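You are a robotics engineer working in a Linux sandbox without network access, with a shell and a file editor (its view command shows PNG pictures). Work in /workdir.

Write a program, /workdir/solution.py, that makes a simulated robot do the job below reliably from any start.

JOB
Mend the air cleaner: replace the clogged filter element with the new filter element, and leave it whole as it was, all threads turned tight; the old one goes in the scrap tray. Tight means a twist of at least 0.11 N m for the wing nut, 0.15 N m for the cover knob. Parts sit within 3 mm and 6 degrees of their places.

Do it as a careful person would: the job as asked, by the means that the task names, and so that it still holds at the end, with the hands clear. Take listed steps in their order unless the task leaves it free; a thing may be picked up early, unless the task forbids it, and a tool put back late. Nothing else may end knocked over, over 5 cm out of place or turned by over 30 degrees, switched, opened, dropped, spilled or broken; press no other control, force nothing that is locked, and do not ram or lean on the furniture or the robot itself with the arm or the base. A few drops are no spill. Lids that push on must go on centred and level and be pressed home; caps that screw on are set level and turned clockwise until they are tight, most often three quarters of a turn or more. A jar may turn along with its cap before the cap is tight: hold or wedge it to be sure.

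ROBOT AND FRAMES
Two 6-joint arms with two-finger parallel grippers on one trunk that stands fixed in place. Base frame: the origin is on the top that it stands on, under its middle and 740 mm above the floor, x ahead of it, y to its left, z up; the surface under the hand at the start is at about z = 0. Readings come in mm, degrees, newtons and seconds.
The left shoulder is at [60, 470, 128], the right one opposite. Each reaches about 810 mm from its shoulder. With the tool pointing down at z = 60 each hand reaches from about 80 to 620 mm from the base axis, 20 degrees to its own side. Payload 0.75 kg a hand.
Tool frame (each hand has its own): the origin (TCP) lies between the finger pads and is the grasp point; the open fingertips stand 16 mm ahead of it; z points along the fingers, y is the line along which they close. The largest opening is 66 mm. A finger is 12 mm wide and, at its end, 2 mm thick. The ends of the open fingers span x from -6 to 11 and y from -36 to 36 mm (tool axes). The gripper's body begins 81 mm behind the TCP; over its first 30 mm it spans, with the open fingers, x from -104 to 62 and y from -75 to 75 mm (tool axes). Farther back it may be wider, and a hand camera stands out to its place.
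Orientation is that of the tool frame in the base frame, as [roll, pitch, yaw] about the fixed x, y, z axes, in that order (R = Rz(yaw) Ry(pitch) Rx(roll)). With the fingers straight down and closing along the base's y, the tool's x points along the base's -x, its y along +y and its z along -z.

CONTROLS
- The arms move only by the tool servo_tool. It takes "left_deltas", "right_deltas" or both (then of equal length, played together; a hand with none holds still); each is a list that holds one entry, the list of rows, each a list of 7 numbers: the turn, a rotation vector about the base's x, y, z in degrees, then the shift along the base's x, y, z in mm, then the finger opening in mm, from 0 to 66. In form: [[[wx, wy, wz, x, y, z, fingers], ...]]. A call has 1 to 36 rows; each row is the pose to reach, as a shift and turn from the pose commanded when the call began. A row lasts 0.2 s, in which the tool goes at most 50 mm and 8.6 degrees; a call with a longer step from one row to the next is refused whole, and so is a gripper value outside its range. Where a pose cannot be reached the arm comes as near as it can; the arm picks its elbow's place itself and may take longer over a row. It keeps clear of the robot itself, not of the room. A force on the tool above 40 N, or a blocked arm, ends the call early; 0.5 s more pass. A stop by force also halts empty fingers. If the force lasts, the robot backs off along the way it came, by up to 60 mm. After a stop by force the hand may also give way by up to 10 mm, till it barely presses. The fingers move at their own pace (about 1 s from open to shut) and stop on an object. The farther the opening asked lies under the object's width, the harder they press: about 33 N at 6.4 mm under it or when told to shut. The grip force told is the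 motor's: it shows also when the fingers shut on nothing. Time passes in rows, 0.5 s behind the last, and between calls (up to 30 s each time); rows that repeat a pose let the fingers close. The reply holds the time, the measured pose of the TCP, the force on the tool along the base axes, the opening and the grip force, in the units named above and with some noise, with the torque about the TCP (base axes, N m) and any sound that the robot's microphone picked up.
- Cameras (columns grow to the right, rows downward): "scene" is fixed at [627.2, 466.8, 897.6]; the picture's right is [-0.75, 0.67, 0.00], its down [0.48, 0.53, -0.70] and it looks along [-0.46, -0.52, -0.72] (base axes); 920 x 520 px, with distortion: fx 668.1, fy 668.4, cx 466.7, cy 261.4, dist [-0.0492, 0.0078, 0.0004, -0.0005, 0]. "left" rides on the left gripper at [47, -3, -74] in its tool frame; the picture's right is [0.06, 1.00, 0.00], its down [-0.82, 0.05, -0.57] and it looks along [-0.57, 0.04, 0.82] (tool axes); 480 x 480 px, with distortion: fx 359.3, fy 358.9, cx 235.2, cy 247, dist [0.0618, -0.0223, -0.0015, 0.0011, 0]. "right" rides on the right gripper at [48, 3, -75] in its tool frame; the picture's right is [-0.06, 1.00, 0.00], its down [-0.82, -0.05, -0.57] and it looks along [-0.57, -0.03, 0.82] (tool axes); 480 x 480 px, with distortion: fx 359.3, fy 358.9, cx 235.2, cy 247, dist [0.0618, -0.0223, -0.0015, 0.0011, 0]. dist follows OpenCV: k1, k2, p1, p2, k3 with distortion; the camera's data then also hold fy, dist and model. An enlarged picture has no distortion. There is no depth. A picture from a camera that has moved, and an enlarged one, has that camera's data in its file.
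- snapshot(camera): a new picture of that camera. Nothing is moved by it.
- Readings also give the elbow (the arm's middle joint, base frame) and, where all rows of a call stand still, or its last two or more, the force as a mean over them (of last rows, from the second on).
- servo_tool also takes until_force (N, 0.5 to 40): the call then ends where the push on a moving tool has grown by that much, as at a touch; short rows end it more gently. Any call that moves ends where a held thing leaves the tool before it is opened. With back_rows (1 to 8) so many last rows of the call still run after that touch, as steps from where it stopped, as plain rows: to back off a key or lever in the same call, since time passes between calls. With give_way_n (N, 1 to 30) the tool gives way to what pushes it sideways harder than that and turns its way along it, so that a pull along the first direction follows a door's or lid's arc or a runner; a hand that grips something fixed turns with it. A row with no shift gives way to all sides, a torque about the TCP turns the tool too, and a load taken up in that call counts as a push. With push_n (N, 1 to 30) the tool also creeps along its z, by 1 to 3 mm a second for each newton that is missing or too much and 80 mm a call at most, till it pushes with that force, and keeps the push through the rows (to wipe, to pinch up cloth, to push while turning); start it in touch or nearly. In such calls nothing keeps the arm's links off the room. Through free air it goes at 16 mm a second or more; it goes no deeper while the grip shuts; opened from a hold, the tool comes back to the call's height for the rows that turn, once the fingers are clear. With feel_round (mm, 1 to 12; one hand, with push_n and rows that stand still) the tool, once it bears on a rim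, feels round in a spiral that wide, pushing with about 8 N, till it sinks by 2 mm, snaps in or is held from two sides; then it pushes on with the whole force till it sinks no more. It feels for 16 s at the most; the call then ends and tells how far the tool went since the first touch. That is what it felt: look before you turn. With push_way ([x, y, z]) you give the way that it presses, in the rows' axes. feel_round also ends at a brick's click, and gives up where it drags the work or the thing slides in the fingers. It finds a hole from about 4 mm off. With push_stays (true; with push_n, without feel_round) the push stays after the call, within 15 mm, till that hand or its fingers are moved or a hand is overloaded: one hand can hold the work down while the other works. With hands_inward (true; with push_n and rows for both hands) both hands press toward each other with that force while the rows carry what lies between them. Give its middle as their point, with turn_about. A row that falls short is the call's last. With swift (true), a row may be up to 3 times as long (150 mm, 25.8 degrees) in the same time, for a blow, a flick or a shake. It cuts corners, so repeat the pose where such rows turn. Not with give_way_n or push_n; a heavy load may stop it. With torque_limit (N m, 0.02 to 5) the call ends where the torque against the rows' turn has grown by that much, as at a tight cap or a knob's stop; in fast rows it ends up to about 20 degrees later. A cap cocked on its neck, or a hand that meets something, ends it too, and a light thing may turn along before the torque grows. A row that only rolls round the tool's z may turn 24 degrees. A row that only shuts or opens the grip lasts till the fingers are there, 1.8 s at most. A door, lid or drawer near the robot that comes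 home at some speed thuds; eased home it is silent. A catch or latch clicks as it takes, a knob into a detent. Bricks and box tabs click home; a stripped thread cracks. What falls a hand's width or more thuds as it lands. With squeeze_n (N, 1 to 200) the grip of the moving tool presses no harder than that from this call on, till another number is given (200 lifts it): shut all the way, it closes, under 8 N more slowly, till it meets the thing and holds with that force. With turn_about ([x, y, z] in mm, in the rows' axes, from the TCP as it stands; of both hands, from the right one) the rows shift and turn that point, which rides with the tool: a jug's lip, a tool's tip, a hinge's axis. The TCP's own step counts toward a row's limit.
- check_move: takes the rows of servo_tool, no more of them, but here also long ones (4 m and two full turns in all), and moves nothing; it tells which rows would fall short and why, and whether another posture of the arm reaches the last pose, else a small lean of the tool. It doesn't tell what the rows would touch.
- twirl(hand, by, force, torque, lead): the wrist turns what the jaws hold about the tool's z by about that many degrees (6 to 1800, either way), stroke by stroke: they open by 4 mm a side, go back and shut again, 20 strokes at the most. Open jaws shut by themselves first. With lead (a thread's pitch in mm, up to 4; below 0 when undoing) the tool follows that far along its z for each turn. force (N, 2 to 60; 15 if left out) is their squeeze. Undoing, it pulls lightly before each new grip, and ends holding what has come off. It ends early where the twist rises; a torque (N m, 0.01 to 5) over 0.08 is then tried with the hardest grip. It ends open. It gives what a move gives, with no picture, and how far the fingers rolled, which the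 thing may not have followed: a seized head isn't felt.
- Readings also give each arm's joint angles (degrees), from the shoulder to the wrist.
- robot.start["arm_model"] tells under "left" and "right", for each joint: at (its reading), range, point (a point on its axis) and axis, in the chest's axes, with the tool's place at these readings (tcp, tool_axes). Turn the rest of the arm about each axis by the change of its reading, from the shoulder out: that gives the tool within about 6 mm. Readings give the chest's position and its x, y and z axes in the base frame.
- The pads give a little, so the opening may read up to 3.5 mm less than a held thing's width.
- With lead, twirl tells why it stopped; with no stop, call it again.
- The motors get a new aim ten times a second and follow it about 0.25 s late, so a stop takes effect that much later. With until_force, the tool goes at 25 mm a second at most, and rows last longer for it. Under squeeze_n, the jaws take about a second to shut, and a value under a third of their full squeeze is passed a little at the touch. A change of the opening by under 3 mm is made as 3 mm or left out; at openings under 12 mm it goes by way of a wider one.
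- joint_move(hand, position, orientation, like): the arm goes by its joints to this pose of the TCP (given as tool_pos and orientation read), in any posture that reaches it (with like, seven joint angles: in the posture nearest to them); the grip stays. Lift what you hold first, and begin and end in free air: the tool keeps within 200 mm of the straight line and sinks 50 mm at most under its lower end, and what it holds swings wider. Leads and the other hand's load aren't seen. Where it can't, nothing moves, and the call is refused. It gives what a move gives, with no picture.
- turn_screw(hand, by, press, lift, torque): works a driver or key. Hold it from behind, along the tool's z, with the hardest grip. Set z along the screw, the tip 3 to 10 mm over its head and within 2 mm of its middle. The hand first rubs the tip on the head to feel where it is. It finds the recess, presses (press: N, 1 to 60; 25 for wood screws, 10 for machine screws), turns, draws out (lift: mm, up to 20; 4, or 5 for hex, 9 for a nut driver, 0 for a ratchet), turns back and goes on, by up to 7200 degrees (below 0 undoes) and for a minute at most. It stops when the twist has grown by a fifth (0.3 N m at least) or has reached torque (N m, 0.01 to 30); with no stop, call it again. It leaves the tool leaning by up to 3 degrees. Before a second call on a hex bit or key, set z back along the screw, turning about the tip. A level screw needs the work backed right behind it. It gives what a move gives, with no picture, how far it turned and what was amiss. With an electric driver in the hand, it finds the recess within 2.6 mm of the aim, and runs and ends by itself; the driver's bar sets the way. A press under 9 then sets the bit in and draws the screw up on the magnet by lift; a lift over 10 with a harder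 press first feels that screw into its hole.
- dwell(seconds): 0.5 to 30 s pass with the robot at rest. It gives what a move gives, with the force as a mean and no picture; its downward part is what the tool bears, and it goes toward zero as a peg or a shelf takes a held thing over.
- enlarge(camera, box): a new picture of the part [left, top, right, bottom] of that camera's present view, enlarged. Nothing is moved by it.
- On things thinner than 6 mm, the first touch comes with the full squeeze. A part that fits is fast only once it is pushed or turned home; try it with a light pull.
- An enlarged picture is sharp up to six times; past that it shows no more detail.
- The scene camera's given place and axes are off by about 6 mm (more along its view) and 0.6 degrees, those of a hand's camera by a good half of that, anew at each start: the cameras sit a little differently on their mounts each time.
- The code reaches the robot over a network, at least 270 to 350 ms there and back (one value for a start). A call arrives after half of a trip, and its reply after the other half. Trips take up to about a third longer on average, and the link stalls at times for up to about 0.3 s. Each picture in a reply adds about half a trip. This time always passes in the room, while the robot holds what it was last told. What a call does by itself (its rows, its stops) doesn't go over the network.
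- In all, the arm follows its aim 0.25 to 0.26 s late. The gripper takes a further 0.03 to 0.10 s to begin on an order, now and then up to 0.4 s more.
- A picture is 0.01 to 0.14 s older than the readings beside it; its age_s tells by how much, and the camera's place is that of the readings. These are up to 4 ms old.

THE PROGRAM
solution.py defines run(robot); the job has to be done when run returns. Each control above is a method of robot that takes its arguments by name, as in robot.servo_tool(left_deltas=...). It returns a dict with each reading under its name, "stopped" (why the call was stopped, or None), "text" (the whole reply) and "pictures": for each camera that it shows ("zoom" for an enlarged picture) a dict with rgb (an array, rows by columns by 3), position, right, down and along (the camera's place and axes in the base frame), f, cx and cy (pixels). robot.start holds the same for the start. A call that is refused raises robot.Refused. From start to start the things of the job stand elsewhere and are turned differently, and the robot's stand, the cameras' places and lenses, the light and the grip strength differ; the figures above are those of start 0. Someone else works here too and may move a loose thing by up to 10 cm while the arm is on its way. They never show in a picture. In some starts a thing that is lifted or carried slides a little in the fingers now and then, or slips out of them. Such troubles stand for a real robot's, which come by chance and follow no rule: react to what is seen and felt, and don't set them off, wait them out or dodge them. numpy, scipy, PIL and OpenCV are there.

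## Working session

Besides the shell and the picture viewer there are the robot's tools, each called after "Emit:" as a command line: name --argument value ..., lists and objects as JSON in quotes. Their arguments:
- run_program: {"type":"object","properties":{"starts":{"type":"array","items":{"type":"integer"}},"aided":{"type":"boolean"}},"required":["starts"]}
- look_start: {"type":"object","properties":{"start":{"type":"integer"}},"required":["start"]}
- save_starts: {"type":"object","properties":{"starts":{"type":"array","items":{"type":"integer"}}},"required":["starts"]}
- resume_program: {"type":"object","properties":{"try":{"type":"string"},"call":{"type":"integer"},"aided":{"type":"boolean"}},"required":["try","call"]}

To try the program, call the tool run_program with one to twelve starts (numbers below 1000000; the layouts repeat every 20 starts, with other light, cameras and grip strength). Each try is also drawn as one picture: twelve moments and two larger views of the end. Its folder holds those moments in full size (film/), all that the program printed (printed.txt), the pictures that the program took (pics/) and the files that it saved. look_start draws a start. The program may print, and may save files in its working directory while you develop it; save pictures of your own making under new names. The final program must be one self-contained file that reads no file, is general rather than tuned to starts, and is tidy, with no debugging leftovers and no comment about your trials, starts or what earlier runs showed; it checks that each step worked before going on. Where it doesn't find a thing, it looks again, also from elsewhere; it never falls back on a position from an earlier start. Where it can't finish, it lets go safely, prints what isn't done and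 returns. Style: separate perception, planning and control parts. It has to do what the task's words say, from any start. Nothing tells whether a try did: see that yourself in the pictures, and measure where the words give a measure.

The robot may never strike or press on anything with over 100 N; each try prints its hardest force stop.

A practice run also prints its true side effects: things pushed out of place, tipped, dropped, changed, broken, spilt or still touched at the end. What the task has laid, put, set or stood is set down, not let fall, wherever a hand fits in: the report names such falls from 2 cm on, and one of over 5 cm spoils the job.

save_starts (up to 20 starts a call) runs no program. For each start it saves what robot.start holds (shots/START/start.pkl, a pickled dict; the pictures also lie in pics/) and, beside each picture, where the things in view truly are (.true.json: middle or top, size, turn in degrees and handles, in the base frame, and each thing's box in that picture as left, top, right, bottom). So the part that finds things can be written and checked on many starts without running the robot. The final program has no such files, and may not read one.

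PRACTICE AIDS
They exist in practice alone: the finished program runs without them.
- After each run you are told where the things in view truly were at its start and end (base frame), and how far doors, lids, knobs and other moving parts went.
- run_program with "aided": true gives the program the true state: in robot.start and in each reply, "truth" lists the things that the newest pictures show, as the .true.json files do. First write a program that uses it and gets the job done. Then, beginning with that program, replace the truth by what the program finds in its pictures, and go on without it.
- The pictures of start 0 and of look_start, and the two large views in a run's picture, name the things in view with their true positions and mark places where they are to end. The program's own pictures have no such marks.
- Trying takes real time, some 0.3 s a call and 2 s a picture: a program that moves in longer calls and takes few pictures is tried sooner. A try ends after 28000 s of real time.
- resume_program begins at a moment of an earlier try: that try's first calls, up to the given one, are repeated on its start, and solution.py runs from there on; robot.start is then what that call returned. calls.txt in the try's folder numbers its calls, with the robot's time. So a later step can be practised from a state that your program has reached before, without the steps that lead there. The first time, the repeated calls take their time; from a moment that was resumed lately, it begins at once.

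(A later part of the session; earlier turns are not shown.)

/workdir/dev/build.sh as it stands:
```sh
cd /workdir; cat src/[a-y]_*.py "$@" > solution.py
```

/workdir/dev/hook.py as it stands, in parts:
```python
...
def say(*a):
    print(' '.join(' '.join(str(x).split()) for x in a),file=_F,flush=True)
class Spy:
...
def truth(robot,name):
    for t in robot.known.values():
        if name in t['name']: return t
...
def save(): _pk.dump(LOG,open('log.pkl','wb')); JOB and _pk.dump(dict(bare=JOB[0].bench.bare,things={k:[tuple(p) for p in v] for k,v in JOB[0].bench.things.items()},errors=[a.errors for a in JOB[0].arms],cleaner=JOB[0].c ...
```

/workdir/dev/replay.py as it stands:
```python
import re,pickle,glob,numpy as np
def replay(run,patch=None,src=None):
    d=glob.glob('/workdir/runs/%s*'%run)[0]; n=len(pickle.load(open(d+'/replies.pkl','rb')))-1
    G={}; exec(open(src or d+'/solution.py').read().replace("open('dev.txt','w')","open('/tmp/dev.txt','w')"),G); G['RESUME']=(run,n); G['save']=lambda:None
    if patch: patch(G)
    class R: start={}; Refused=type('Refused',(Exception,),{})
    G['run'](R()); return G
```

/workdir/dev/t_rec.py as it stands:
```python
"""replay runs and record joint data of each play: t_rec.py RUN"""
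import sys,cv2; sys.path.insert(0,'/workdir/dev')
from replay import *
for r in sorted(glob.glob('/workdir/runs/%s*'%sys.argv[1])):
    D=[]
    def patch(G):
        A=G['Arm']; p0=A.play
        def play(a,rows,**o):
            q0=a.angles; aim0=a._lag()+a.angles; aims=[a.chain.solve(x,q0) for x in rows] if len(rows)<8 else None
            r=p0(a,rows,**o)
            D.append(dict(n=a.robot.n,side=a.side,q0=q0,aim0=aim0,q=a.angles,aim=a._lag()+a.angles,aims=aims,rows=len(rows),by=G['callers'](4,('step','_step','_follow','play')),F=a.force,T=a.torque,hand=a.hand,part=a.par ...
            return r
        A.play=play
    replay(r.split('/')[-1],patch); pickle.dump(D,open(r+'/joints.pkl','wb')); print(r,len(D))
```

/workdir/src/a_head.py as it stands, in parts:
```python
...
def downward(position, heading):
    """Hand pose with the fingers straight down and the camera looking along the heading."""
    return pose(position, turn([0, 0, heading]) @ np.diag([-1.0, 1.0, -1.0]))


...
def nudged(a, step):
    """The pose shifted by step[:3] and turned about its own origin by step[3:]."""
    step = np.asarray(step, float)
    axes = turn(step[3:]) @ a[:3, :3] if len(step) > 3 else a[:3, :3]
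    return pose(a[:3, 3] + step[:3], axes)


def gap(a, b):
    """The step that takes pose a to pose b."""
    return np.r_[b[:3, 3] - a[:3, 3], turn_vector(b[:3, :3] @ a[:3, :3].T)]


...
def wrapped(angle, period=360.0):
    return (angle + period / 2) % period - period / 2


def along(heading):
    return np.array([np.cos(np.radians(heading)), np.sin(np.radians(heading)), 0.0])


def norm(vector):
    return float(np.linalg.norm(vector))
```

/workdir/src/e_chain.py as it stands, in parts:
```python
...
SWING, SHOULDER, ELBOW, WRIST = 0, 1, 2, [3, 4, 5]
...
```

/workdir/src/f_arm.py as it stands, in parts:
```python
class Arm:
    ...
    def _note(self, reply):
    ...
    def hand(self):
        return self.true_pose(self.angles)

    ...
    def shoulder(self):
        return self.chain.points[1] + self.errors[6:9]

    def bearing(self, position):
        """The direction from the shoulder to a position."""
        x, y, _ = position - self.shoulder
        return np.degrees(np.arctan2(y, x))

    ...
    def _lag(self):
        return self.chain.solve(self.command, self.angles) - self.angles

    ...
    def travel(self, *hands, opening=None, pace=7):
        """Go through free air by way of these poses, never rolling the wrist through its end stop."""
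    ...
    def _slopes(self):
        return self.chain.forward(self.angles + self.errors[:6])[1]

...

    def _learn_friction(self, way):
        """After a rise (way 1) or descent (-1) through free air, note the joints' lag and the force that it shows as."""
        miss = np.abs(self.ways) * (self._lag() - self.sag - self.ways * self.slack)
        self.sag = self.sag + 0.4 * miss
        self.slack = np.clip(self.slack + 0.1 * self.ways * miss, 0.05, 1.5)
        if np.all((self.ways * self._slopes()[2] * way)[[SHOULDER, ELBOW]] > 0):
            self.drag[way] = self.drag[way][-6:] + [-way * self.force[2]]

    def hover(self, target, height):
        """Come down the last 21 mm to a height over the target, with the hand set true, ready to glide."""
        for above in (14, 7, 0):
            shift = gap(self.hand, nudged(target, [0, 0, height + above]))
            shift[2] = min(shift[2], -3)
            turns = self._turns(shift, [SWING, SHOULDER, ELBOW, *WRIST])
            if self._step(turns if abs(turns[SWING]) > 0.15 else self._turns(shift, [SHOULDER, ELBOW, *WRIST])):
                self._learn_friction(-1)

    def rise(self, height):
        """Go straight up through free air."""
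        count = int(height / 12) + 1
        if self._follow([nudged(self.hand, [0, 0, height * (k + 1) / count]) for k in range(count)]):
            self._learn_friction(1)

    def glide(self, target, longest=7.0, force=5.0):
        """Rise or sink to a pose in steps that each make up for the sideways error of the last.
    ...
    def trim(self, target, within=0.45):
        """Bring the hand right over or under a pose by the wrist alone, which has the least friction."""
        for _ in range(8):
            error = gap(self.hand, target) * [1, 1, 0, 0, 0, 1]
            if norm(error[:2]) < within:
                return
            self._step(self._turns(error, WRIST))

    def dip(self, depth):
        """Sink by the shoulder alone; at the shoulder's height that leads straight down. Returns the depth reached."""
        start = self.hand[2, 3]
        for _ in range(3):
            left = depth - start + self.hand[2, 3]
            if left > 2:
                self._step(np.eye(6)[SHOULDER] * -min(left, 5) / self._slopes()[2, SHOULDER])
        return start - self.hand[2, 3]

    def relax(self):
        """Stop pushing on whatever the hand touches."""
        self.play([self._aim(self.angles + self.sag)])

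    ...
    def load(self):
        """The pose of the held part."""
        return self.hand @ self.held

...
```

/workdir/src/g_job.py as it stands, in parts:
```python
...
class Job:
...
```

```bash
cd /workdir && sed -i 's/,strain=a.strain//' dev/t_rec.py && grep -E "screw_tight" runs/027_start4/dev.txt | grep -E "roll|wind" | awk '{for(i=1;i<=NF;i++) if($i=="Tz") t=$(i+1); for(i=1;i<=NF;i++) if($i ~ /^h-?[0-9]/) h=$i; split($4,a,"<"); printf "%s:%s:%s:%s ", $1,a[1],h,t} END{print ""}'; for s in 0 2 4 6; do grep -E "roll<unscrew" runs/027_start$s/dev.txt | awk '{for(i=1;i<=NF;i++) if($i=="Tz") t=$(i+1); printf "%s ", t} END{print ""}'; done; python dev/t_see.py 027 "cover knob" "" | cut -c1-130 | awk 'NR%2==0'
```

```text
692:roll:h-101:0.09 704:roll:h-101:0.02 714:roll:h-100:0.08 724:roll:h-101:0.01 734:roll:h-101:0.04 745:roll:h-101:0.03 755:roll:h-101:0.04 765:roll:h-101:0.02 775:roll:h-101:0.04 785:roll:h-100:0.01 794:roll:h-101:0.01 805:roll:h-101:0.01 815:roll:h6:-0.03 816:wind:h4:0.22 817:wind:h-0:0.21 818:wind:h-4:0.21 819:wind:h-7:0.3 820:wind:h-11:0.21 821:wind:h-15:0.29 822:wind:h-19:0.35 883:roll:h-100:0.07 892:roll:h-100:0.03 902:roll:h-100:0.01 910:roll:h-100:0.02 919:roll:h-100:0.02 928:roll:h-100:0.07 937:roll:h-100:0.03 945:roll:h-100:0.01 954:roll:h-100:0.02 962:roll:h-100:0.0 971:roll:h-100:0.03 980:roll:h-100:0.15 989:roll:h73:-0.22 990:wind:h73:0.26 991:wind:h70:0.33 992:wind:h66:0.46 
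0.01 -0.07 0.0 0.0 -0.05 -0.01 0.05 0.01 0.0 -0.06 -0.06 0.04 0.05 -0.04 -0.01 0.01 -0.04 -0.03 0.0 0.0 0.05 -0.02 -0.02 -0.02 0.02 0.07 
-0.07 -0.03 0.02 -0.04 -0.05 -0.03 0.03 -0.04 -0.04 -0.05 -0.02 -0.04 0.0 -0.01 0.03 -0.01 -0.07 -0.04 0.04 -0.05 -0.07 -0.06 -0.05 -0.05 0.02 -0.04 
0.03 0.0 -0.01 -0.02 -0.02 0.0 -0.02 -0.02 -0.02 0.03 -0.02 -0.01 -0.01 -0.01 0.04 0.0 -0.02 -0.04 0.0 0.0 -0.02 0.02 0.04 0.01 0.0 -0.06 
0.03 -0.02 -0.01 -0.02 0.09 -0.03 0.0 -0.04 -0.01 -0.01 -0.02 0.0 -0.02 -0.04 0.01 -0.09 -0.03 0.0 0.03 0.0 -0.02 0.01 0.02 0.03 -0.02 0.0 
7_start0 176 cover kn see_on_bench c0.94 s0.99 v1.00 [ 0.2 -0.3 -0. ] yaw -0.1 tilt 0.0/0
7_start2 192 cover kn see_on_bench c0.93 s0.98 v1.00 [-0.6  0.8 -1. ] yaw 0.5 tilt 0.0/0
7_start4 195 cover kn see_on_bench c0.91 s0.91 v1.00 [-1.3  0.9 -0.4] yaw 0.4 tilt 0.0/0
7_start4 872 cover kn see_on_bench c0.93 s0.86 v1.00 [-2.2  1.4  0.4] yaw 0.2 tilt 0.0/0
7_start4 996 cover kn see_on_stud c0.96 s0.99 v1.00 [-0.4  0.3 -0.9] yaw -0.3 tilt 0.0/0
7_start6 181 cover kn see_on_bench c0.94 s0.98 v1.00 [ 0.1  0.3 -0.1] yaw 0.1 tilt 0.0/0
```

```bash
cd /workdir && cat dev/t_find.py; python dev/t_see.py 027_start4 "wing nut" "" | cut -c1-130
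```

```text
from dv import *
import time
_l=locate; last=[]
def loc(*a,**k):
    r=_l(*a,**k); last.append(r); return r
import dv; dv.locate=loc
for s in range(20):
    st=pickle.load(open(f'/workdir/shots/{s}/start.pkl','rb')); T={}
    for f in glob.glob(f'/workdir/shots/{s}/pics/*.true.json'):
        for t in json.load(open(f))['things']: T[t['name']]=t
    if 'scrap tray' not in T: T['scrap tray']=dict(centre=[*T['air cleaner cover']['centre'][:2],0]+np.array([-120,270,0]),yaw=90)
    out=[]; t0=time.time()
    for cam in ('scene','left','right'):
        v=View(st['pictures'][cam])
        if cam!='scene':
            H=toolpose(st,cam)@PADS; told=inverse(H)@v.camera; m=fit_mount(v,told,66); v.camera=H@m; v.hide(placed(fingers(66)+finger_roots(66),H))
        for name,shape,col in (('air cleaner cover',CLOSED,'red'),('new filter element',NEW_ELEMENT.shape,'orange'),('scrap tray',TRAY,'grey')):
            last.clear(); P=find(v,shape,col,180,spread=LOOSELY); t=T[name]
            if P is not None: out.append('%s:%s %d/%.0f° c%.2f s%.2f'%(cam[0],name[:3],norm(P[:2,3]-t['centre'][:2]),wrapped(yaw_of(P)-t['yaw'],180),*last[-1][1:]))
            elif cam=='scene': out.append('%s:%s NO %s'%(cam[0],name[:3],[(round(r[1],2),round(r[2],2)) for r in last if norm(r.pose[:2,3]-t['centre'][:2])<60]))
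    print(s,'%.1fs'%(time.time()-t0),' | '.join(out))
7_start4 240 wing nut see_on_stud c0.68 s0.72 v0.58 [-0.7  1.1 -0.9] yaw 0.3 tilt 0.0/0
7_start4 252 wing nut see_on_stud c0.69 s0.74 v0.74 [-0.5  1.2  0.5] yaw -0.4 tilt 0.2/0
7_start4 265 wing nut see_on_stud c0.67 s0.72 v0.62 [-0.6  1.2 -1.2] yaw 0.5 tilt 0.0/0
7_start4 277 wing nut see_on_stud c0.68 s0.73 v0.62 [-0.5  1.2 -0.1] yaw -0.1 tilt 0.0/0
7_start4 288 wing nut see_on_stud c0.70 s0.66 v0.61 [-0.5  1.  -0.8] yaw -0.1 tilt 0.1/0
7_start4 299 wing nut see_on_stud c0.69 s0.67 v0.63 [-0.7  0.9 -0.2] yaw -0.4 tilt 0.0/0
7_start4 311 wing nut see_on_stud c0.70 s0.71 v0.63 [-0.3  1.1 -0.2] yaw -0.3 tilt 0.1/0
7_start4 322 wing nut see_on_stud c0.72 s0.76 v0.64 [-0.7  1.2 -0.4] yaw -0.7 tilt 0.1/0
7_start4 333 wing nut see_on_stud c0.74 s0.75 v0.65 [-0.6  1.  -0.4] yaw -0.0 tilt 0.1/0
7_start4 344 wing nut see_on_stud c0.74 s0.73 v0.65 [-0.5  0.9 -0.6] yaw -0.7 tilt 0.1/0
7_start4 358 wing nut see_on_stud c0.77 s0.80 v0.65 [-0.5  1.3 -0.4] yaw 0.1 tilt 0.1/0
7_start4 372 wing nut see_on_stud c0.78 s0.83 v0.67 [-0.5  1.4  0.4] yaw 0.4 tilt 0.1/0
7_start4 383 wing nut see_on_stud c0.76 s0.74 v0.67 [-0.6  1.2 -0.7] yaw -0.2 tilt 0.1/0
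7_start4 397 wing nut see_on_stud c0.76 s0.79 v0.68 [-0.6  1.5  0.4] yaw -0.5 tilt 0.1/0
7_start4 418 wing nut see_held c0.88 s0.79 v0.95 [-1.9  3.   1. ] yaw -0.2 tilt 0.7/2
7_start4 428 wing nut see_on_bench c0.77 s0.96 v1.00 [-2.4  2.2 -0.3] yaw -0.3 tilt 0.1/0
7_start4 667 wing nut see_on_bench c0.76 s0.95 v1.00 [-2.4  2.  -0.2] yaw -0.1 tilt 0.1/0
7_start4 675 wing nut see_on_bench c0.82 s0.91 v1.00 [-2.9  2.5  0.5] yaw -0.0 tilt 0.2/0
7_start4 682 wing nut see_held c0.86 s0.95 v0.96 [-0.4 -1.1  0.7] yaw 0.3 tilt 0.4/0
7_start4 696 wing nut see_on_stud c0.86 s0.89 v0.71 [-0.7 -0.7  0.4] yaw 0.8 tilt 0.2/0
7_start4 708 wing nut see_on_stud c0.86 s0.93 v0.66 [-0.7 -1.   0.7] yaw 0.3 tilt 0.2/0
7_start4 718 wing nut see_on_stud c0.87 s0.95 v0.65 [-0.9 -0.9  0.3] yaw -0.3 tilt 0.2/0
7_start4 728 wing nut see_on_stud c0.86 s0.93 v0.65 [-0.7 -0.9  0.8] yaw 0.4 tilt 0.2/0
7_start4 738 wing nut see_on_stud c0.86 s0.96 v0.64 [-0.9 -0.6  0.7] yaw 0.5 tilt 0.2/0
7_start4 749 wing nut see_on_stud c0.86 s0.93 v0.63 [-0.7 -0.9  0.1] yaw 0.1 tilt 0.2/0
7_start4 759 wing nut see_on_stud c0.82 s0.90 v0.63 [-0.9 -1.   0.7] yaw -0.1 tilt 0.2/0
7_start4 769 wing nut see_on_stud c0.83 s0.91 v0.62 [-0.8 -0.9  0.2] yaw 0.2 tilt 0.1/0
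7_start4 779 wing nut see_on_stud c0.81 s0.89 v0.61 [-1.  -0.7  0.3] yaw -0.3 tilt 0.2/0
7_start4 789 wing nut see_on_stud c0.82 s0.88 v0.60 [-0.8 -0.6  0.4] yaw 0.1 tilt 0.2/0
7_start4 798 wing nut see_on_stud c0.84 s0.90 v0.60 [-0.8 -0.8  0.1] yaw -0.4 tilt 0.2/0
7_start4 809 wing nut see_on_stud c0.82 s0.89 v0.59 [-0.7 -0.7  0.4] yaw 0.2 tilt 0.2/0
7_start4 826 wing nut see_on_stud c0.80 s0.82 v0.71 [-1.4  0.5  0.5] yaw 0.3 tilt 0.1/0
```

```bash
cd /workdir && cat > /tmp/t.py <<'E'
import pickle,glob,collections,re
C=collections.Counter(); ex={}
for f in sorted(glob.glob('runs/*/replies.pkl')):
    R=pickle.load(open(f,'rb'))
    for n,r in enumerate(R):
        for l in r.get('text','').split('\n'):
            if l and not l.startswith(('left_','right_','chest','time')):
                k=re.sub(r'-?[\d.]+','#',l)[:260]; C[k]+=1; ex.setdefault(k,[]).append((f[5:-12],n))
for k,c in C.most_common(40): print(c,k,ex[k][-2:])
E
python /tmp/t.py | cut -c1-380
```

```text
8591 left joints allow a turn about the tool's z of: [#, #] [('028_start6', 262), ('028_start6', 263)]
2161 right joints allow a turn about the tool's z of: [#, #] [('028_start2', 250), ('028_start2', 251)]
1201 taken [('027_start6', 664), ('027_start6', 671)]
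24 left hand out of reach, approached as far as the arm can: row # (row #: joint # at its end (# is at the shoulder); short by # mm and # degrees) [('022_start4', 1008), ('022_start4', 1009)]
14 stops so far: #, the hardest at # N [('023_start4', 1297), ('023_start4', 1298)]
12 stopped in row # (left hand): the held thing left the tool; the commanded pose is now the measured one [('023_start4', 948), ('023_start4', 1294)]
3 stopped in row # (left hand): the torque grew by the amount asked; the commanded pose is now the measured one [('027_start4', 815), ('027_start4', 989)]
1 stopped in row # (left hand): the force on the tool passed its limit at # N (the readings are from after the stop); the commanded pose is now the measured one [('023_start4', 1284)]
1 stopped in row # (right hand): the held thing left the tool; the commanded pose is now the measured one [('027_start0', 620)]
1 stopped in row # (right hand): the torque grew by the amount asked; the commanded pose is now the measured one [('027_start2', 852)]
```

```bash
cd /workdir && cat > /tmp/t.py <<'E'
import pickle,glob,re
for f in sorted(glob.glob('runs/*/replies.pkl')):
    R=pickle.load(open(f,'rb')); o=[]
    for n,r in enumerate(R):
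        for l in r.get('text','').split('\n'):
            if 'out of reach' in l: o.append((n,l[60:],r['left_tool_pos'],r['left_joint angles']))
    if o: print(f,len(o)); [print('  ',x) for x in o[:3]]
R=pickle.load(open(glob.glob('runs/027_start4/replies.pkl')[0],'rb')); print(R[700]['text'])
E
python /tmp/t.py | cut -c1-260; grep -E "^(100[0-9]|101[0-2]) " runs/022_start4/dev.txt | cut -c1-150
```

```text
runs/022_start4/replies.pkl 24
   (980, 'w 9 (row 9: joint 6 at its end (1 is at the shoulder); short by 1.0 mm and 8.0 degrees)', [179.8, 9.2, 164.8], [75.0, 26.5, 0.0, 64.6, 1.1, 92.0, -174.9])
   (983, 'w 8 (row 8: joint 6 at its end (1 is at the shoulder); short by 2.0 mm and 6.0 degrees)', [181.0, 10.0, 133.8], [74.0, 25.5, 0.0, 72.1, 3.0, 83.8, -175.2])
   (988, 'w 1 (row 1: joint 6 at its end (1 is at the shoulder); short by 2.0 mm and 7.0 degrees)', [179.5, 13.1, 119.8], [74.2, 24.5, 0.0, 76.4, 2.7, 79.4, -175.3])
time: 993.2
left_tool_pos: [182.3, 14.7, 119.0]
left_orientation: [-176.7, 0.2, -126.8]
left_contact_force: [-0.2, 1.9, 2.2]
left_torque: [0.29, -0.02, 0.0]
left_width: 23.4
left_grip_force: 0.1
left_joint angles: [75.9, 22.5, 0.0, 79.8, -2.2, 75.2, 129.6]
left_elbow: [100.8, 305.0, 381.9]
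right_tool_pos: [219.4, -391.9, 302.7]
right_orientation: [-177.8, -1.1, -133.2]
right_contact_force: [0.1, 0.3, -0.4]
right_torque: [-0.05, 0.01, -0.01]
right_width: 66.0
right_grip_force: 0.2
right_joint angles: [28.8, -31.9, 0.0, 104.8, -2.5, 107.5, -18.9]
right_elbow: [-35.0, -522.0, 413.9]
left joints allow a turn about the tool's z of: [300.0, -40.0]
chest position: [-0.2, -0.2, 128.0]
chest axes: [[1.0, 0.0, 0.0], [0.0, 1.0, 0.0], [0.0, 0.0, 1.0]]
1000 t1308 l crank [178.6 17.6 118. ] h112 tl1.3 lag [ 13 13 -12] F [ 5 -10 11] Tz 0.08 w 5.4  ['left hand out of reach, approached as far as the arm 
1001 t1309 l crank [178.5 17.7 118. ] h111 tl0.8 lag [ 13 14 -12] F [ 4 -8 8] Tz 0.11 w 5.4  ['left hand out of reach, approached as far as the arm ca
1002 t1310 l crank [178.4 17.7 117.9] h111 tl0.3 lag [ 13 14 -12] F [ 6 -7 9] Tz 0.02 w 5.4  ['left hand out of reach, approached as far as the arm ca
1003 t1311 l crank [178.4 17.7 118. ] h111 tl0.2 lag [ 13 14 -13] F [ 7 -10 10] Tz 0.04 w 5.4  ['left hand out of reach, approached as far as the arm 
1004 t1312 l crank [178.4 17.7 117.9] h111 tl0.3 lag [ 13 15 -13] F [ 6 -8 8] Tz 0.08 w 5.4  ['left hand out of reach, approached as far as the arm ca
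1005 t1314 l crank [178.3 17.7 118.1] h110 tl0.7 lag [ 13 15 -13] F [ 7 -9 11] Tz 0.01 w 5.3  ['left hand out of reach, approached as far as the arm c
1006 t1315 l crank [178.2 17.7 118.1] h110 tl1.4 lag [ 13 15 -13] F [ 6 -5 7] Tz 0.04 w 5.4  ['left hand out of reach, approached as far as the arm ca
1007 t1316 l crank [178.1 17.6 118.1] h110 tl1.7 lag [ 13 16 -13] F [ 8 -11 10] Tz 0.0 w 5.5  ['left hand out of reach, approached as far as the arm c
1008 t1317 l crank [178.1 17.6 118.1] h110 tl1.8 lag [ 13 16 -13] F [ 8 -6 6] Tz 0.03 w 5.5  ['left hand out of reach, approached as far as the arm ca
1009 t1318 l crank [178. 17.7 118.1] h109 tl2.2 lag [ 13 16 -13] F [ 8 -11 10] Tz 0.04 w 5.5  ['left hand out of reach, approached as far as the arm c
1011 t1319 l  [178.4 17.5 118. ] h123 tl2.2 lag [ 13 16 -13] F [ 6 6 -1] Tz -0.07 w 5.7  
```

```bash
cd /workdir && python - <<'E'
import re
p='src/f_arm.py'; s=open(p).read()
old=s[s.index('    def _learn_friction'):s.index('    def hover')]
new='''    def _learn_friction(self, way):
        """After a rise (way 1) or descent (-1) through free air, note the joints' lag and the force that it shows as."""
        if np.all((self.ways * self._slopes()[2] * way)[[SHOULDER, ELBOW]] > 0):
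            miss = np.abs(self.ways) * (self._lag() - self.sag - self.ways * self.slack)
            self.sag = self.sag + 0.3 * miss
            self.slack = np.clip(self.slack + 0.2 * self.ways * miss, 0.05, 1.5)
            self.drag[way] = self.drag[way][-6:] + [-way * self.force[2]]

'''
s=s.replace(old,new)
old=s[s.index('    def dip('):s.index('    def relax')]
s=s.replace(old,'')
open(p,'w').write(s)
E
cat > dev/x10.py <<'E'
def run(robot):
    robot=Spy(robot); rng=np.random.default_rng(1); out=[]
    try:
        j=Job(robot); c=np.array(truth(robot,'cleaner cover')['centre'])*[1,1,0]; yaw=truth(robot,'cleaner cover')['yaw']
        arm=j.arms[1 if yaw>0 else 0]; side=np.sign(arm.shoulder[1]); r=norm((c-arm.shoulder)[:2])
        p=arm.shoulder*[1,1,0]+r*along(-side*25); h=arm.bearing(p)+wrapped(yaw-arm.bearing(c),180)
        for k in range(10):
            arm.travel(downward(p+[*rng.uniform(-120,20,1),*rng.uniform(-60,60,1),170],h),opening=30)
            T=downward(p+[0,0,132],h)
            arm.travel(nudged(T,[0,0,34])); arm.hover(T,13); e0=gap(arm.hand,T)
            T=nudged(T,[*rng.normal(0,.8,2),0])
            arm.glide(nudged(T,[0,0,4]),longest=4); e1=gap(arm.hand,T); n=robot.n
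            arm.trim(T); e2=gap(arm.hand,T); n=robot.n-n; z=arm.hand[2,3]
            arm.glide(nudged(T,[0,0,0]),longest=4); e3=gap(arm.hand,T)
            left=arm.glide(nudged(T,[0,0,-50]),longest=3.5,force=4)
            say('RES',k,'hover',np.round(e0,1),'glide',np.round(e1[:3],1),'trim',n,np.round(e2[:2],1),'gate',np.round(e3,1),'left %.1f'%left,'end',np.round(gap(arm.hand,T),1))
            left=arm.glide(nudged(T,[0,0,-20]),longest=8,force=10)
            arm.rise(40)
        say('RES sag',arm.sag,arm.slack,arm.drag)
        A=downward(arm.shoulder*[1,1,0]+500*along(-side*10)+[0,0,250],0)
        def raw(d):
            r=robot.servo_tool(**{arm.side+'_deltas':[[[0,0,0,*(np.array(d)*(k+1)/8).tolist(),30] for k in range(8)]]})
            say('RAW',d,r[arm.side+'_tool_pos'],r['stopped'],[l for l in r['text'].split('\n') if not l.startswith(('left_','right_','chest','time')) and 'allow' not in l])
        arm.travel(A); raw([0,0,0]); raw([300,0,0]); raw([0,0,0]); raw([-300,0,0])
        arm._note(robot.last); arm.command=arm.read
        arm.travel(downward([220,side*40,280],90)); raw([0,0,0]); raw([-160,0,0]); raw([0,0,0]); raw([160,0,0])
    finally: save()
E
sh dev/build.sh dev/hook.py dev/x10.py
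```

```text
(no output)
```

Emit:
run_program --starts '[13,2]' --aided true

```text
start 13: the program ran to its end; ended at 328 s after 280 calls; force stops 0; side effects: none; picture: runs/029_start13/film.png
truly, at the start (base frame, mm): new filter element middle [251.0, 271.0, 23.0], turned -35.0 degrees; air cleaner cover middle [130.0, -30.0, 68.0], turned -90.0 degrees; cover knob middle [130.0, -30.0, 121.0], turned -90.0 degrees; scrap top [250.0, -300.0, 4.0], turned -90.0 degrees; leaflet middle [461.0, -89.0, 133.0], turned -79.0 degrees; scrap tray middle [250.0, -300.0, 15.0], turned -90.0 degrees
truly, at the end (base frame, mm): new filter element middle [251.0, 271.0, 23.0], turned -35.0 degrees; air cleaner cover middle [130.0, -30.0, 68.0], turned -90.0 degrees; cover knob middle [130.0, -30.0, 121.0], turned -90.0 degrees; scrap top [250.0, -300.0, 4.0], turned -90.0 degrees; leaflet middle [461.0, -89.0, 133.0], turned -79.0 degrees; scrap tray middle [250.0, -300.0, 15.0], turned -90.0 degrees

start 2: the program ran to its end; ended at 331 s after 304 calls; force stops 0; side effects: none; picture: runs/029_start2/film.png
truly, at the start (base frame, mm): new filter element middle [55.0, -270.0, 23.0], turned -132.0 degrees; air cleaner cover middle [120.0, -120.0, 68.0], turned 90.0 degrees; cover knob middle [120.0, -120.0, 121.0], turned 90.0 degrees; scrap top [0.0, 150.0, 4.0], turned 90.0 degrees
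truly, at the end (base frame, mm): new filter element middle [55.0, -270.0, 23.0], turned -132.0 degrees; air cleaner cover middle [120.0, -120.0, 68.0], turned 90.0 degrees; cover knob middle [120.0, -120.0, 121.0], turned 90.0 degrees; scrap top [0.0, 150.0, 4.0], turned 90.0 degrees; scrap tray middle [0.0, 150.0, 15.0], turned 90.0 degrees
```

```bash
cd /workdir && for s in 13 2; do grep -E "^RES|^RAW" runs/029_start$s/dev.txt | cut -c1-330; done
```

```text
RES 0 hover [ -0.2 -0.3 -13.1 -0.1 -0. 0. ] glide [-0.4 0.8 -1.5] trim 2 [ 0.2 -0.1] gate [-0.2 1.2 1.9 0.1 -1. 0. ] left 0.0 end [ 0.5 0.4 51.2 0.1 -0.7 0. ]
RES 1 hover [ -0. 0.5 -15. 0.1 0. 0.2] glide [ 0.7 0.3 -2.8] trim 2 [-0.2 -0.2] gate [-0.4 0.2 2.1 -0.2 -0.3 0.2] left 0.0 end [ 1.3 -0.3 50.8 -0.1 -0.8 0.3]
RES 2 hover [ -0. 0.2 -13.7 0.2 0.1 0. ] glide [ 0.5 0.4 -4.1] trim 2 [ 0.4 -0. ] gate [-1.1 0.6 0.9 0.1 0.2 0. ] left 0.0 end [ 1.2 -0. 50.7 0.6 -1.1 0.3]
RES 3 hover [ -0.1 -0.6 -13.8 0.2 -0.1 -0.2] glide [-0.4 -0.7 -2.9] trim 1 [0.1 0.3] gate [ 0.3 0.2 0.1 0.2 -0.8 -0.1] left 0.0 end [ 1.6 -0.6 50.2 0.8 -1.2 0.1]
RES 4 hover [ 0.2 -0.1 -12.5 0.2 -0.2 0. ] glide [-0.3 0. -3.1] trim 0 [-0.3 0. ] gate [-0.1 0. 0.6 0.2 -0.5 0. ] left 0.0 end [ 0.3 -0.1 50.9 0.5 -0.9 0. ]
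RES 5 hover [ -0.2 0.9 -13.3 0.1 0.1 0.1] glide [-0.3 -0.3 -1. ] trim 0 [-0.3 -0.3] gate [-0.4 -0.1 1.3 -0.9 -0.5 -0.1] left 0.0 end [ 1.1 -0.5 52.8 -0.7 -0.9 -0.1]
RES 6 hover [ -0.9 0.1 -12. -0.3 -0.1 -0.2] glide [ 0.4 -0.2 -4.1] trim 0 [ 0.4 -0.2] gate [-0.6 -0. 2.2 -0.4 -0.7 0.2] left 0.0 end [ 0.6 -0.2 49.3 -0.1 -1.3 -0.1]
RES 7 hover [ 0.2 0.1 -11.8 0.2 -0.1 -0.2] glide [ 0.4 -0.2 -0.2] trim 0 [ 0.4 -0.2] gate [ 0.4 -0.2 -0.2 -0.5 -0.4 0. ] left 0.0 end [ 0.4 -0.8 54.2 -0.2 -0.7 -0.1]
RES 8 hover [ -0.6 -0.7 -13. -0.4 0.3 0. ] glide [-0.3 0.3 -3.9] trim 0 [-0.3 0.3] gate [ 0.1 -0.3 -0.2 -0.4 0.1 0. ] left 0.0 end [ 0.9 -0.5 50.9 -0.4 0.1 0. ]
RES 9 hover [ -0.4 -0.4 -13. -0.4 0. -0.2] glide [-0.7 0.7 -3.8] trim 4 [-0.3 0.2] gate [ 0.6 -0.4 2.7 -0.4 -1. 0. ] left 0.0 end [ 0.6 -0. 50.8 0.1 -0.8 0. ]
RES sag [ 0. -0.85 0.41 -0.06 -0.93 0.33] [0.15 0.82 0.36 0.07 0.22 0.07] {1: [np.float64(4.6), np.float64(4.7), np.float64(5.1), np.float64(5.4), np.float64(4.2), np.float64(6.0), np.float64(5.3)], -1: [4.0, np.float64(4.3), np.float64(1.0), np.float64(4.3)]}
RAW [0, 0, 0] [557.9, 385.2, 249.4] None []
RAW [300, 0, 0] [565.8, 384.0, 253.6] None ['left hand out of reach, approached as far as the arm can: row 1 (row 1: the arm is stretched; short by 30.0 mm and 0.0 degrees)']
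RAW [0, 0, 0] [565.7, 384.0, 252.9] None []
RAW [-300, 0, 0] [269.3, 382.7, 253.8] None []
RAW [0, 0, 0] [216.6, 43.3, 275.8] None []
RAW [-160, 0, 0] [94.7, 39.7, 271.3] None ['left hand out of reach, approached as far as the arm can: row 7 (row 7: joint 6 at its end (1 is at the shoulder); short by 19.0 mm and 0.0 degrees)']
RAW [0, 0, 0] [94.6, 40.0, 271.5] None []
RAW [160, 0, 0] [254.7, 44.2, 275.8] None []
RES 0 hover [ -0.4 0.3 -12.3 0. 0. 0. ] glide [ 0.8 -0.2 -2.7] trim 1 [0.3 0.1] gate [0.2 0.5 0. 0.3 0.3 0.1] left 0.0 end [ 0.4 0.1 50.3 0.5 0.3 0.1]
RES 1 hover [ 0.5 -0.9 -12.1 -0.1 0. -0.1] glide [ 0.2 0.6 -3.4] trim 1 [0.2 0. ] gate [ 0.4 0.1 0.1 0.1 -0.1 -0.1] left 0.0 end [ 0.7 0.2 51.2 0.4 -0.4 0.2]
RES 2 hover [ -0.1 0.4 -12.5 0.1 -0.3 -0.3] glide [ 0.3 -0.1 -2.8] trim 0 [ 0.3 -0.1] gate [ 0.5 0. 0.8 -0.2 -0.2 0. ] left 0.0 end [ 1.1 0.2 50.3 -0.2 -0. 0. ]
RES 3 hover [ -0.1 -0. -12.8 0.1 -0.1 0. ] glide [ 0.1 0.2 -3.6] trim 0 [0.1 0.2] gate [ 0.4 0.6 0.5 0. -0.2 0. ] left 0.0 end [ 0.1 0.1 50.6 -0.1 -0.3 0. ]
RES 4 hover [ 0.3 0.7 -12.8 -0.1 0.1 0. ] glide [ 0.1 -0. -3.1] trim 0 [ 0.1 -0. ] gate [ 0.4 0.1 0.3 0.1 -0.2 -0.1] left 0.0 end [ 0.7 0.2 50.6 0.1 -0.4 0. ]
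RES 5 hover [ -0. 0.8 -12.1 0. -0. 0.1] glide [ 0.6 0.1 -3.6] trim 2 [-0. 0.3] gate [ 0.1 0.6 0. -0.3 0.2 -0.1] left 0.0 end [ 0.1 1.5 50.1 0.1 -0.2 0.2]
RES 6 hover [ 0.3 0.8 -11.6 0.3 -0.2 0. ] glide [-0.2 0.1 -4. ] trim 0 [-0.2 0.1] gate [ 0.7 0.3 0.2 0.3 -0.1 -0.1] left 0.0 end [ 0.4 0.9 49.7 0.3 -0.1 0.1]
RES 7 hover [ 0.4 0.3 -13.1 -0.2 0.1 -0.4] glide [ 0.1 -0.1 -3.6] trim 0 [ 0.1 -0.1] gate [ 0.3 0.5 0.5 -0.6 -0.3 0.1] left 0.0 end [ 0.3 -0.7 49.9 -0.8 -0.4 -0.2]
RES 8 hover [ 0.1 -0. -12.4 -0. 0. 0.1] glide [-0.1 -0.7 -3.1] trim 1 [-0.2 0.1] gate [-0.5 0. -0.2 0.2 -0.3 0.1] left 0.0 end [-0. 0. 50.5 0.2 -0.3 0.1]
RES 9 hover [ 0.1 0.3 -13. 0.1 0.3 0.3] glide [ 0.1 -0.2 -3.1] trim 0 [ 0.1 -0.2] gate [-0.2 0.5 2. 0.2 -0.2 0.1] left 0.0 end [-0.2 0.1 50.8 -0.1 -0.4 0. ]
RES sag [-0.08 -0.41 -0.06 0.21 -0.45 0.07] [0.24 0.69 0.45 0.19 0.18 0.09] {1: [np.float64(6.5), np.float64(7.1), np.float64(6.0), np.float64(5.7), np.float64(7.1), np.float64(6.0), np.float64(5.8)], -1: [np.float64(4.8), np.float64(3.7), np.float64(3.9), np.float64(5.5), np.float64(3.9), np.float64(5.2), np.float64(5.7)]}
RAW [0, 0, 0] [558.2, -386.8, 245.5] None []
RAW [300, 0, 0] [567.6, -385.0, 245.2] None ['right hand out of reach, approached as far as the arm can: row 1 (row 1: the arm is stretched; short by 29.0 mm and 0.0 degrees)']
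RAW [0, 0, 0] [567.7, -385.1, 245.4] None []
RAW [-300, 0, 0] [270.0, -385.5, 251.4] None []
RAW [0, 0, 0] [216.6, -34.5, 275.9] None []
RAW [-160, 0, 0] [55.9, -30.2, 269.1] None []
RAW [0, 0, 0] [56.0, -30.5, 269.2] None []
RAW [160, 0, 0] [216.5, -34.6, 275.2] None []
```

```bash
cd /workdir && cat > /tmp/t.py <<'E'
import json,glob,cv2,numpy as np
for s in range(20):
    T={}
    for f in glob.glob(f'shots/{s}/pics/*.true.json'):
        for t in json.load(open(f))['things']: T[t['name']]=t
    g=lambda k: next(((np.round(t['centre']).astype(int).tolist(),t['yaw'],t.get('size')) for n,t in T.items() if k in n),None)
    print(s,'cov',g('cleaner cover')[:2],'new',g('new f')[:2],'tray',(g('tray') or [None])[0],'leaf',g('leaflet'))
ims=[cv2.imread(glob.glob(f'shots/{s}/pics/*scene.png')[0]) for s in (13,6,2,5)]
cv2.imwrite('/tmp/a.png',cv2.resize(np.vstack([np.hstack(ims[:2]),np.hstack(ims[2:])]),None,fx=.75,fy=.75,interpolation=cv2.INTER_AREA))
E
python /tmp/t.py
```

```text
0 cov ([170, -70, 68], 90.0) new ([122, -273, 23], 36.0) tray None leaf None
1 cov ([220, -120, 68], 90.0) new ([119, -272, 23], 6.0) tray None leaf None
2 cov ([120, -120, 68], 90.0) new ([55, -270, 23], -132.0) tray None leaf None
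3 cov ([180, 20, 68], -90.0) new ([213, 212, 23], -123.0) tray [300, -250, 15] leaf ([503, 149, 133], -108.0, [420.0, 193.0, 265.0])
4 cov ([180, 20, 68], -90.0) new ([121, 232, 23], 24.0) tray [300, -250, 15] leaf ([571, -17, 133], -96.0, [420.0, 193.0, 265.0])
5 cov ([170, -20, 68], 90.0) new ([307, -102, 23], -172.0) tray [50, 250, 15] leaf None
6 cov ([230, 70, 68], -90.0) new ([338, 220, 23], 36.0) tray [350, -200, 15] leaf ([522, 189, 133], -90.0, [420.0, 193.0, 265.0])
7 cov ([230, 70, 68], -90.0) new ([370, 182, 23], -126.0) tray [350, -200, 15] leaf ([627, 146, 133], -88.0, [420.0, 193.0, 265.0])
8 cov ([230, 70, 68], -90.0) new ([313, 246, 23], 17.0) tray [350, -200, 15] leaf ([563, 10, 133], -92.0, [420.0, 193.0, 265.0])
9 cov ([180, 20, 68], -90.0) new ([299, 342, 23], -97.0) tray [300, -250, 15] leaf ([544, -98, 133], -81.0, [420.0, 193.0, 265.0])
10 cov ([230, 70, 68], -90.0) new ([345, 239, 23], 151.0) tray [350, -200, 15] leaf ([598, 67, 133], -82.0, [420.0, 193.0, 265.0])
11 cov ([220, -20, 68], 90.0) new ([64, -262, 23], 171.0) tray [100, 250, 15] leaf None
12 cov ([230, 70, 68], -90.0) new ([229, 246, 23], 56.0) tray [350, -200, 15] leaf ([561, -10, 133], -87.0, [420.0, 193.0, 265.0])
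13 cov ([130, -30, 68], -90.0) new ([251, 271, 23], -35.0) tray [250, -300, 15] leaf ([461, -89, 133], -79.0, [420.0, 193.0, 265.0])
14 cov ([170, -120, 68], 90.0) new ([61, -198, 23], 92.0) tray None leaf None
15 cov ([230, 70, 68], -90.0) new ([326, 200, 23], 11.0) tray [350, -200, 15] leaf ([552, 152, 133], -88.0, [420.0, 193.0, 265.0])
16 cov ([220, -20, 68], 90.0) new ([295, -177, 23], 80.0) tray [100, 250, 15] leaf None
17 cov ([130, 70, 68], -90.0) new ([321, 250, 23], -83.0) tray [250, -200, 15] leaf ([509, 27, 133], -94.0, [420.0, 193.0, 265.0])
18 cov ([180, 120, 68], -90.0) new ([328, 159, 23], 93.0) tray [300, -150, 15] leaf ([551, 183, 133], -90.0, [420.0, 193.0, 265.0])
19 cov ([230, 70, 68], -90.0) new ([359, 153, 23], -64.0) tray [350, -200, 15] leaf ([603, 168, 133], -85.0, [420.0, 193.0, 265.0])
```

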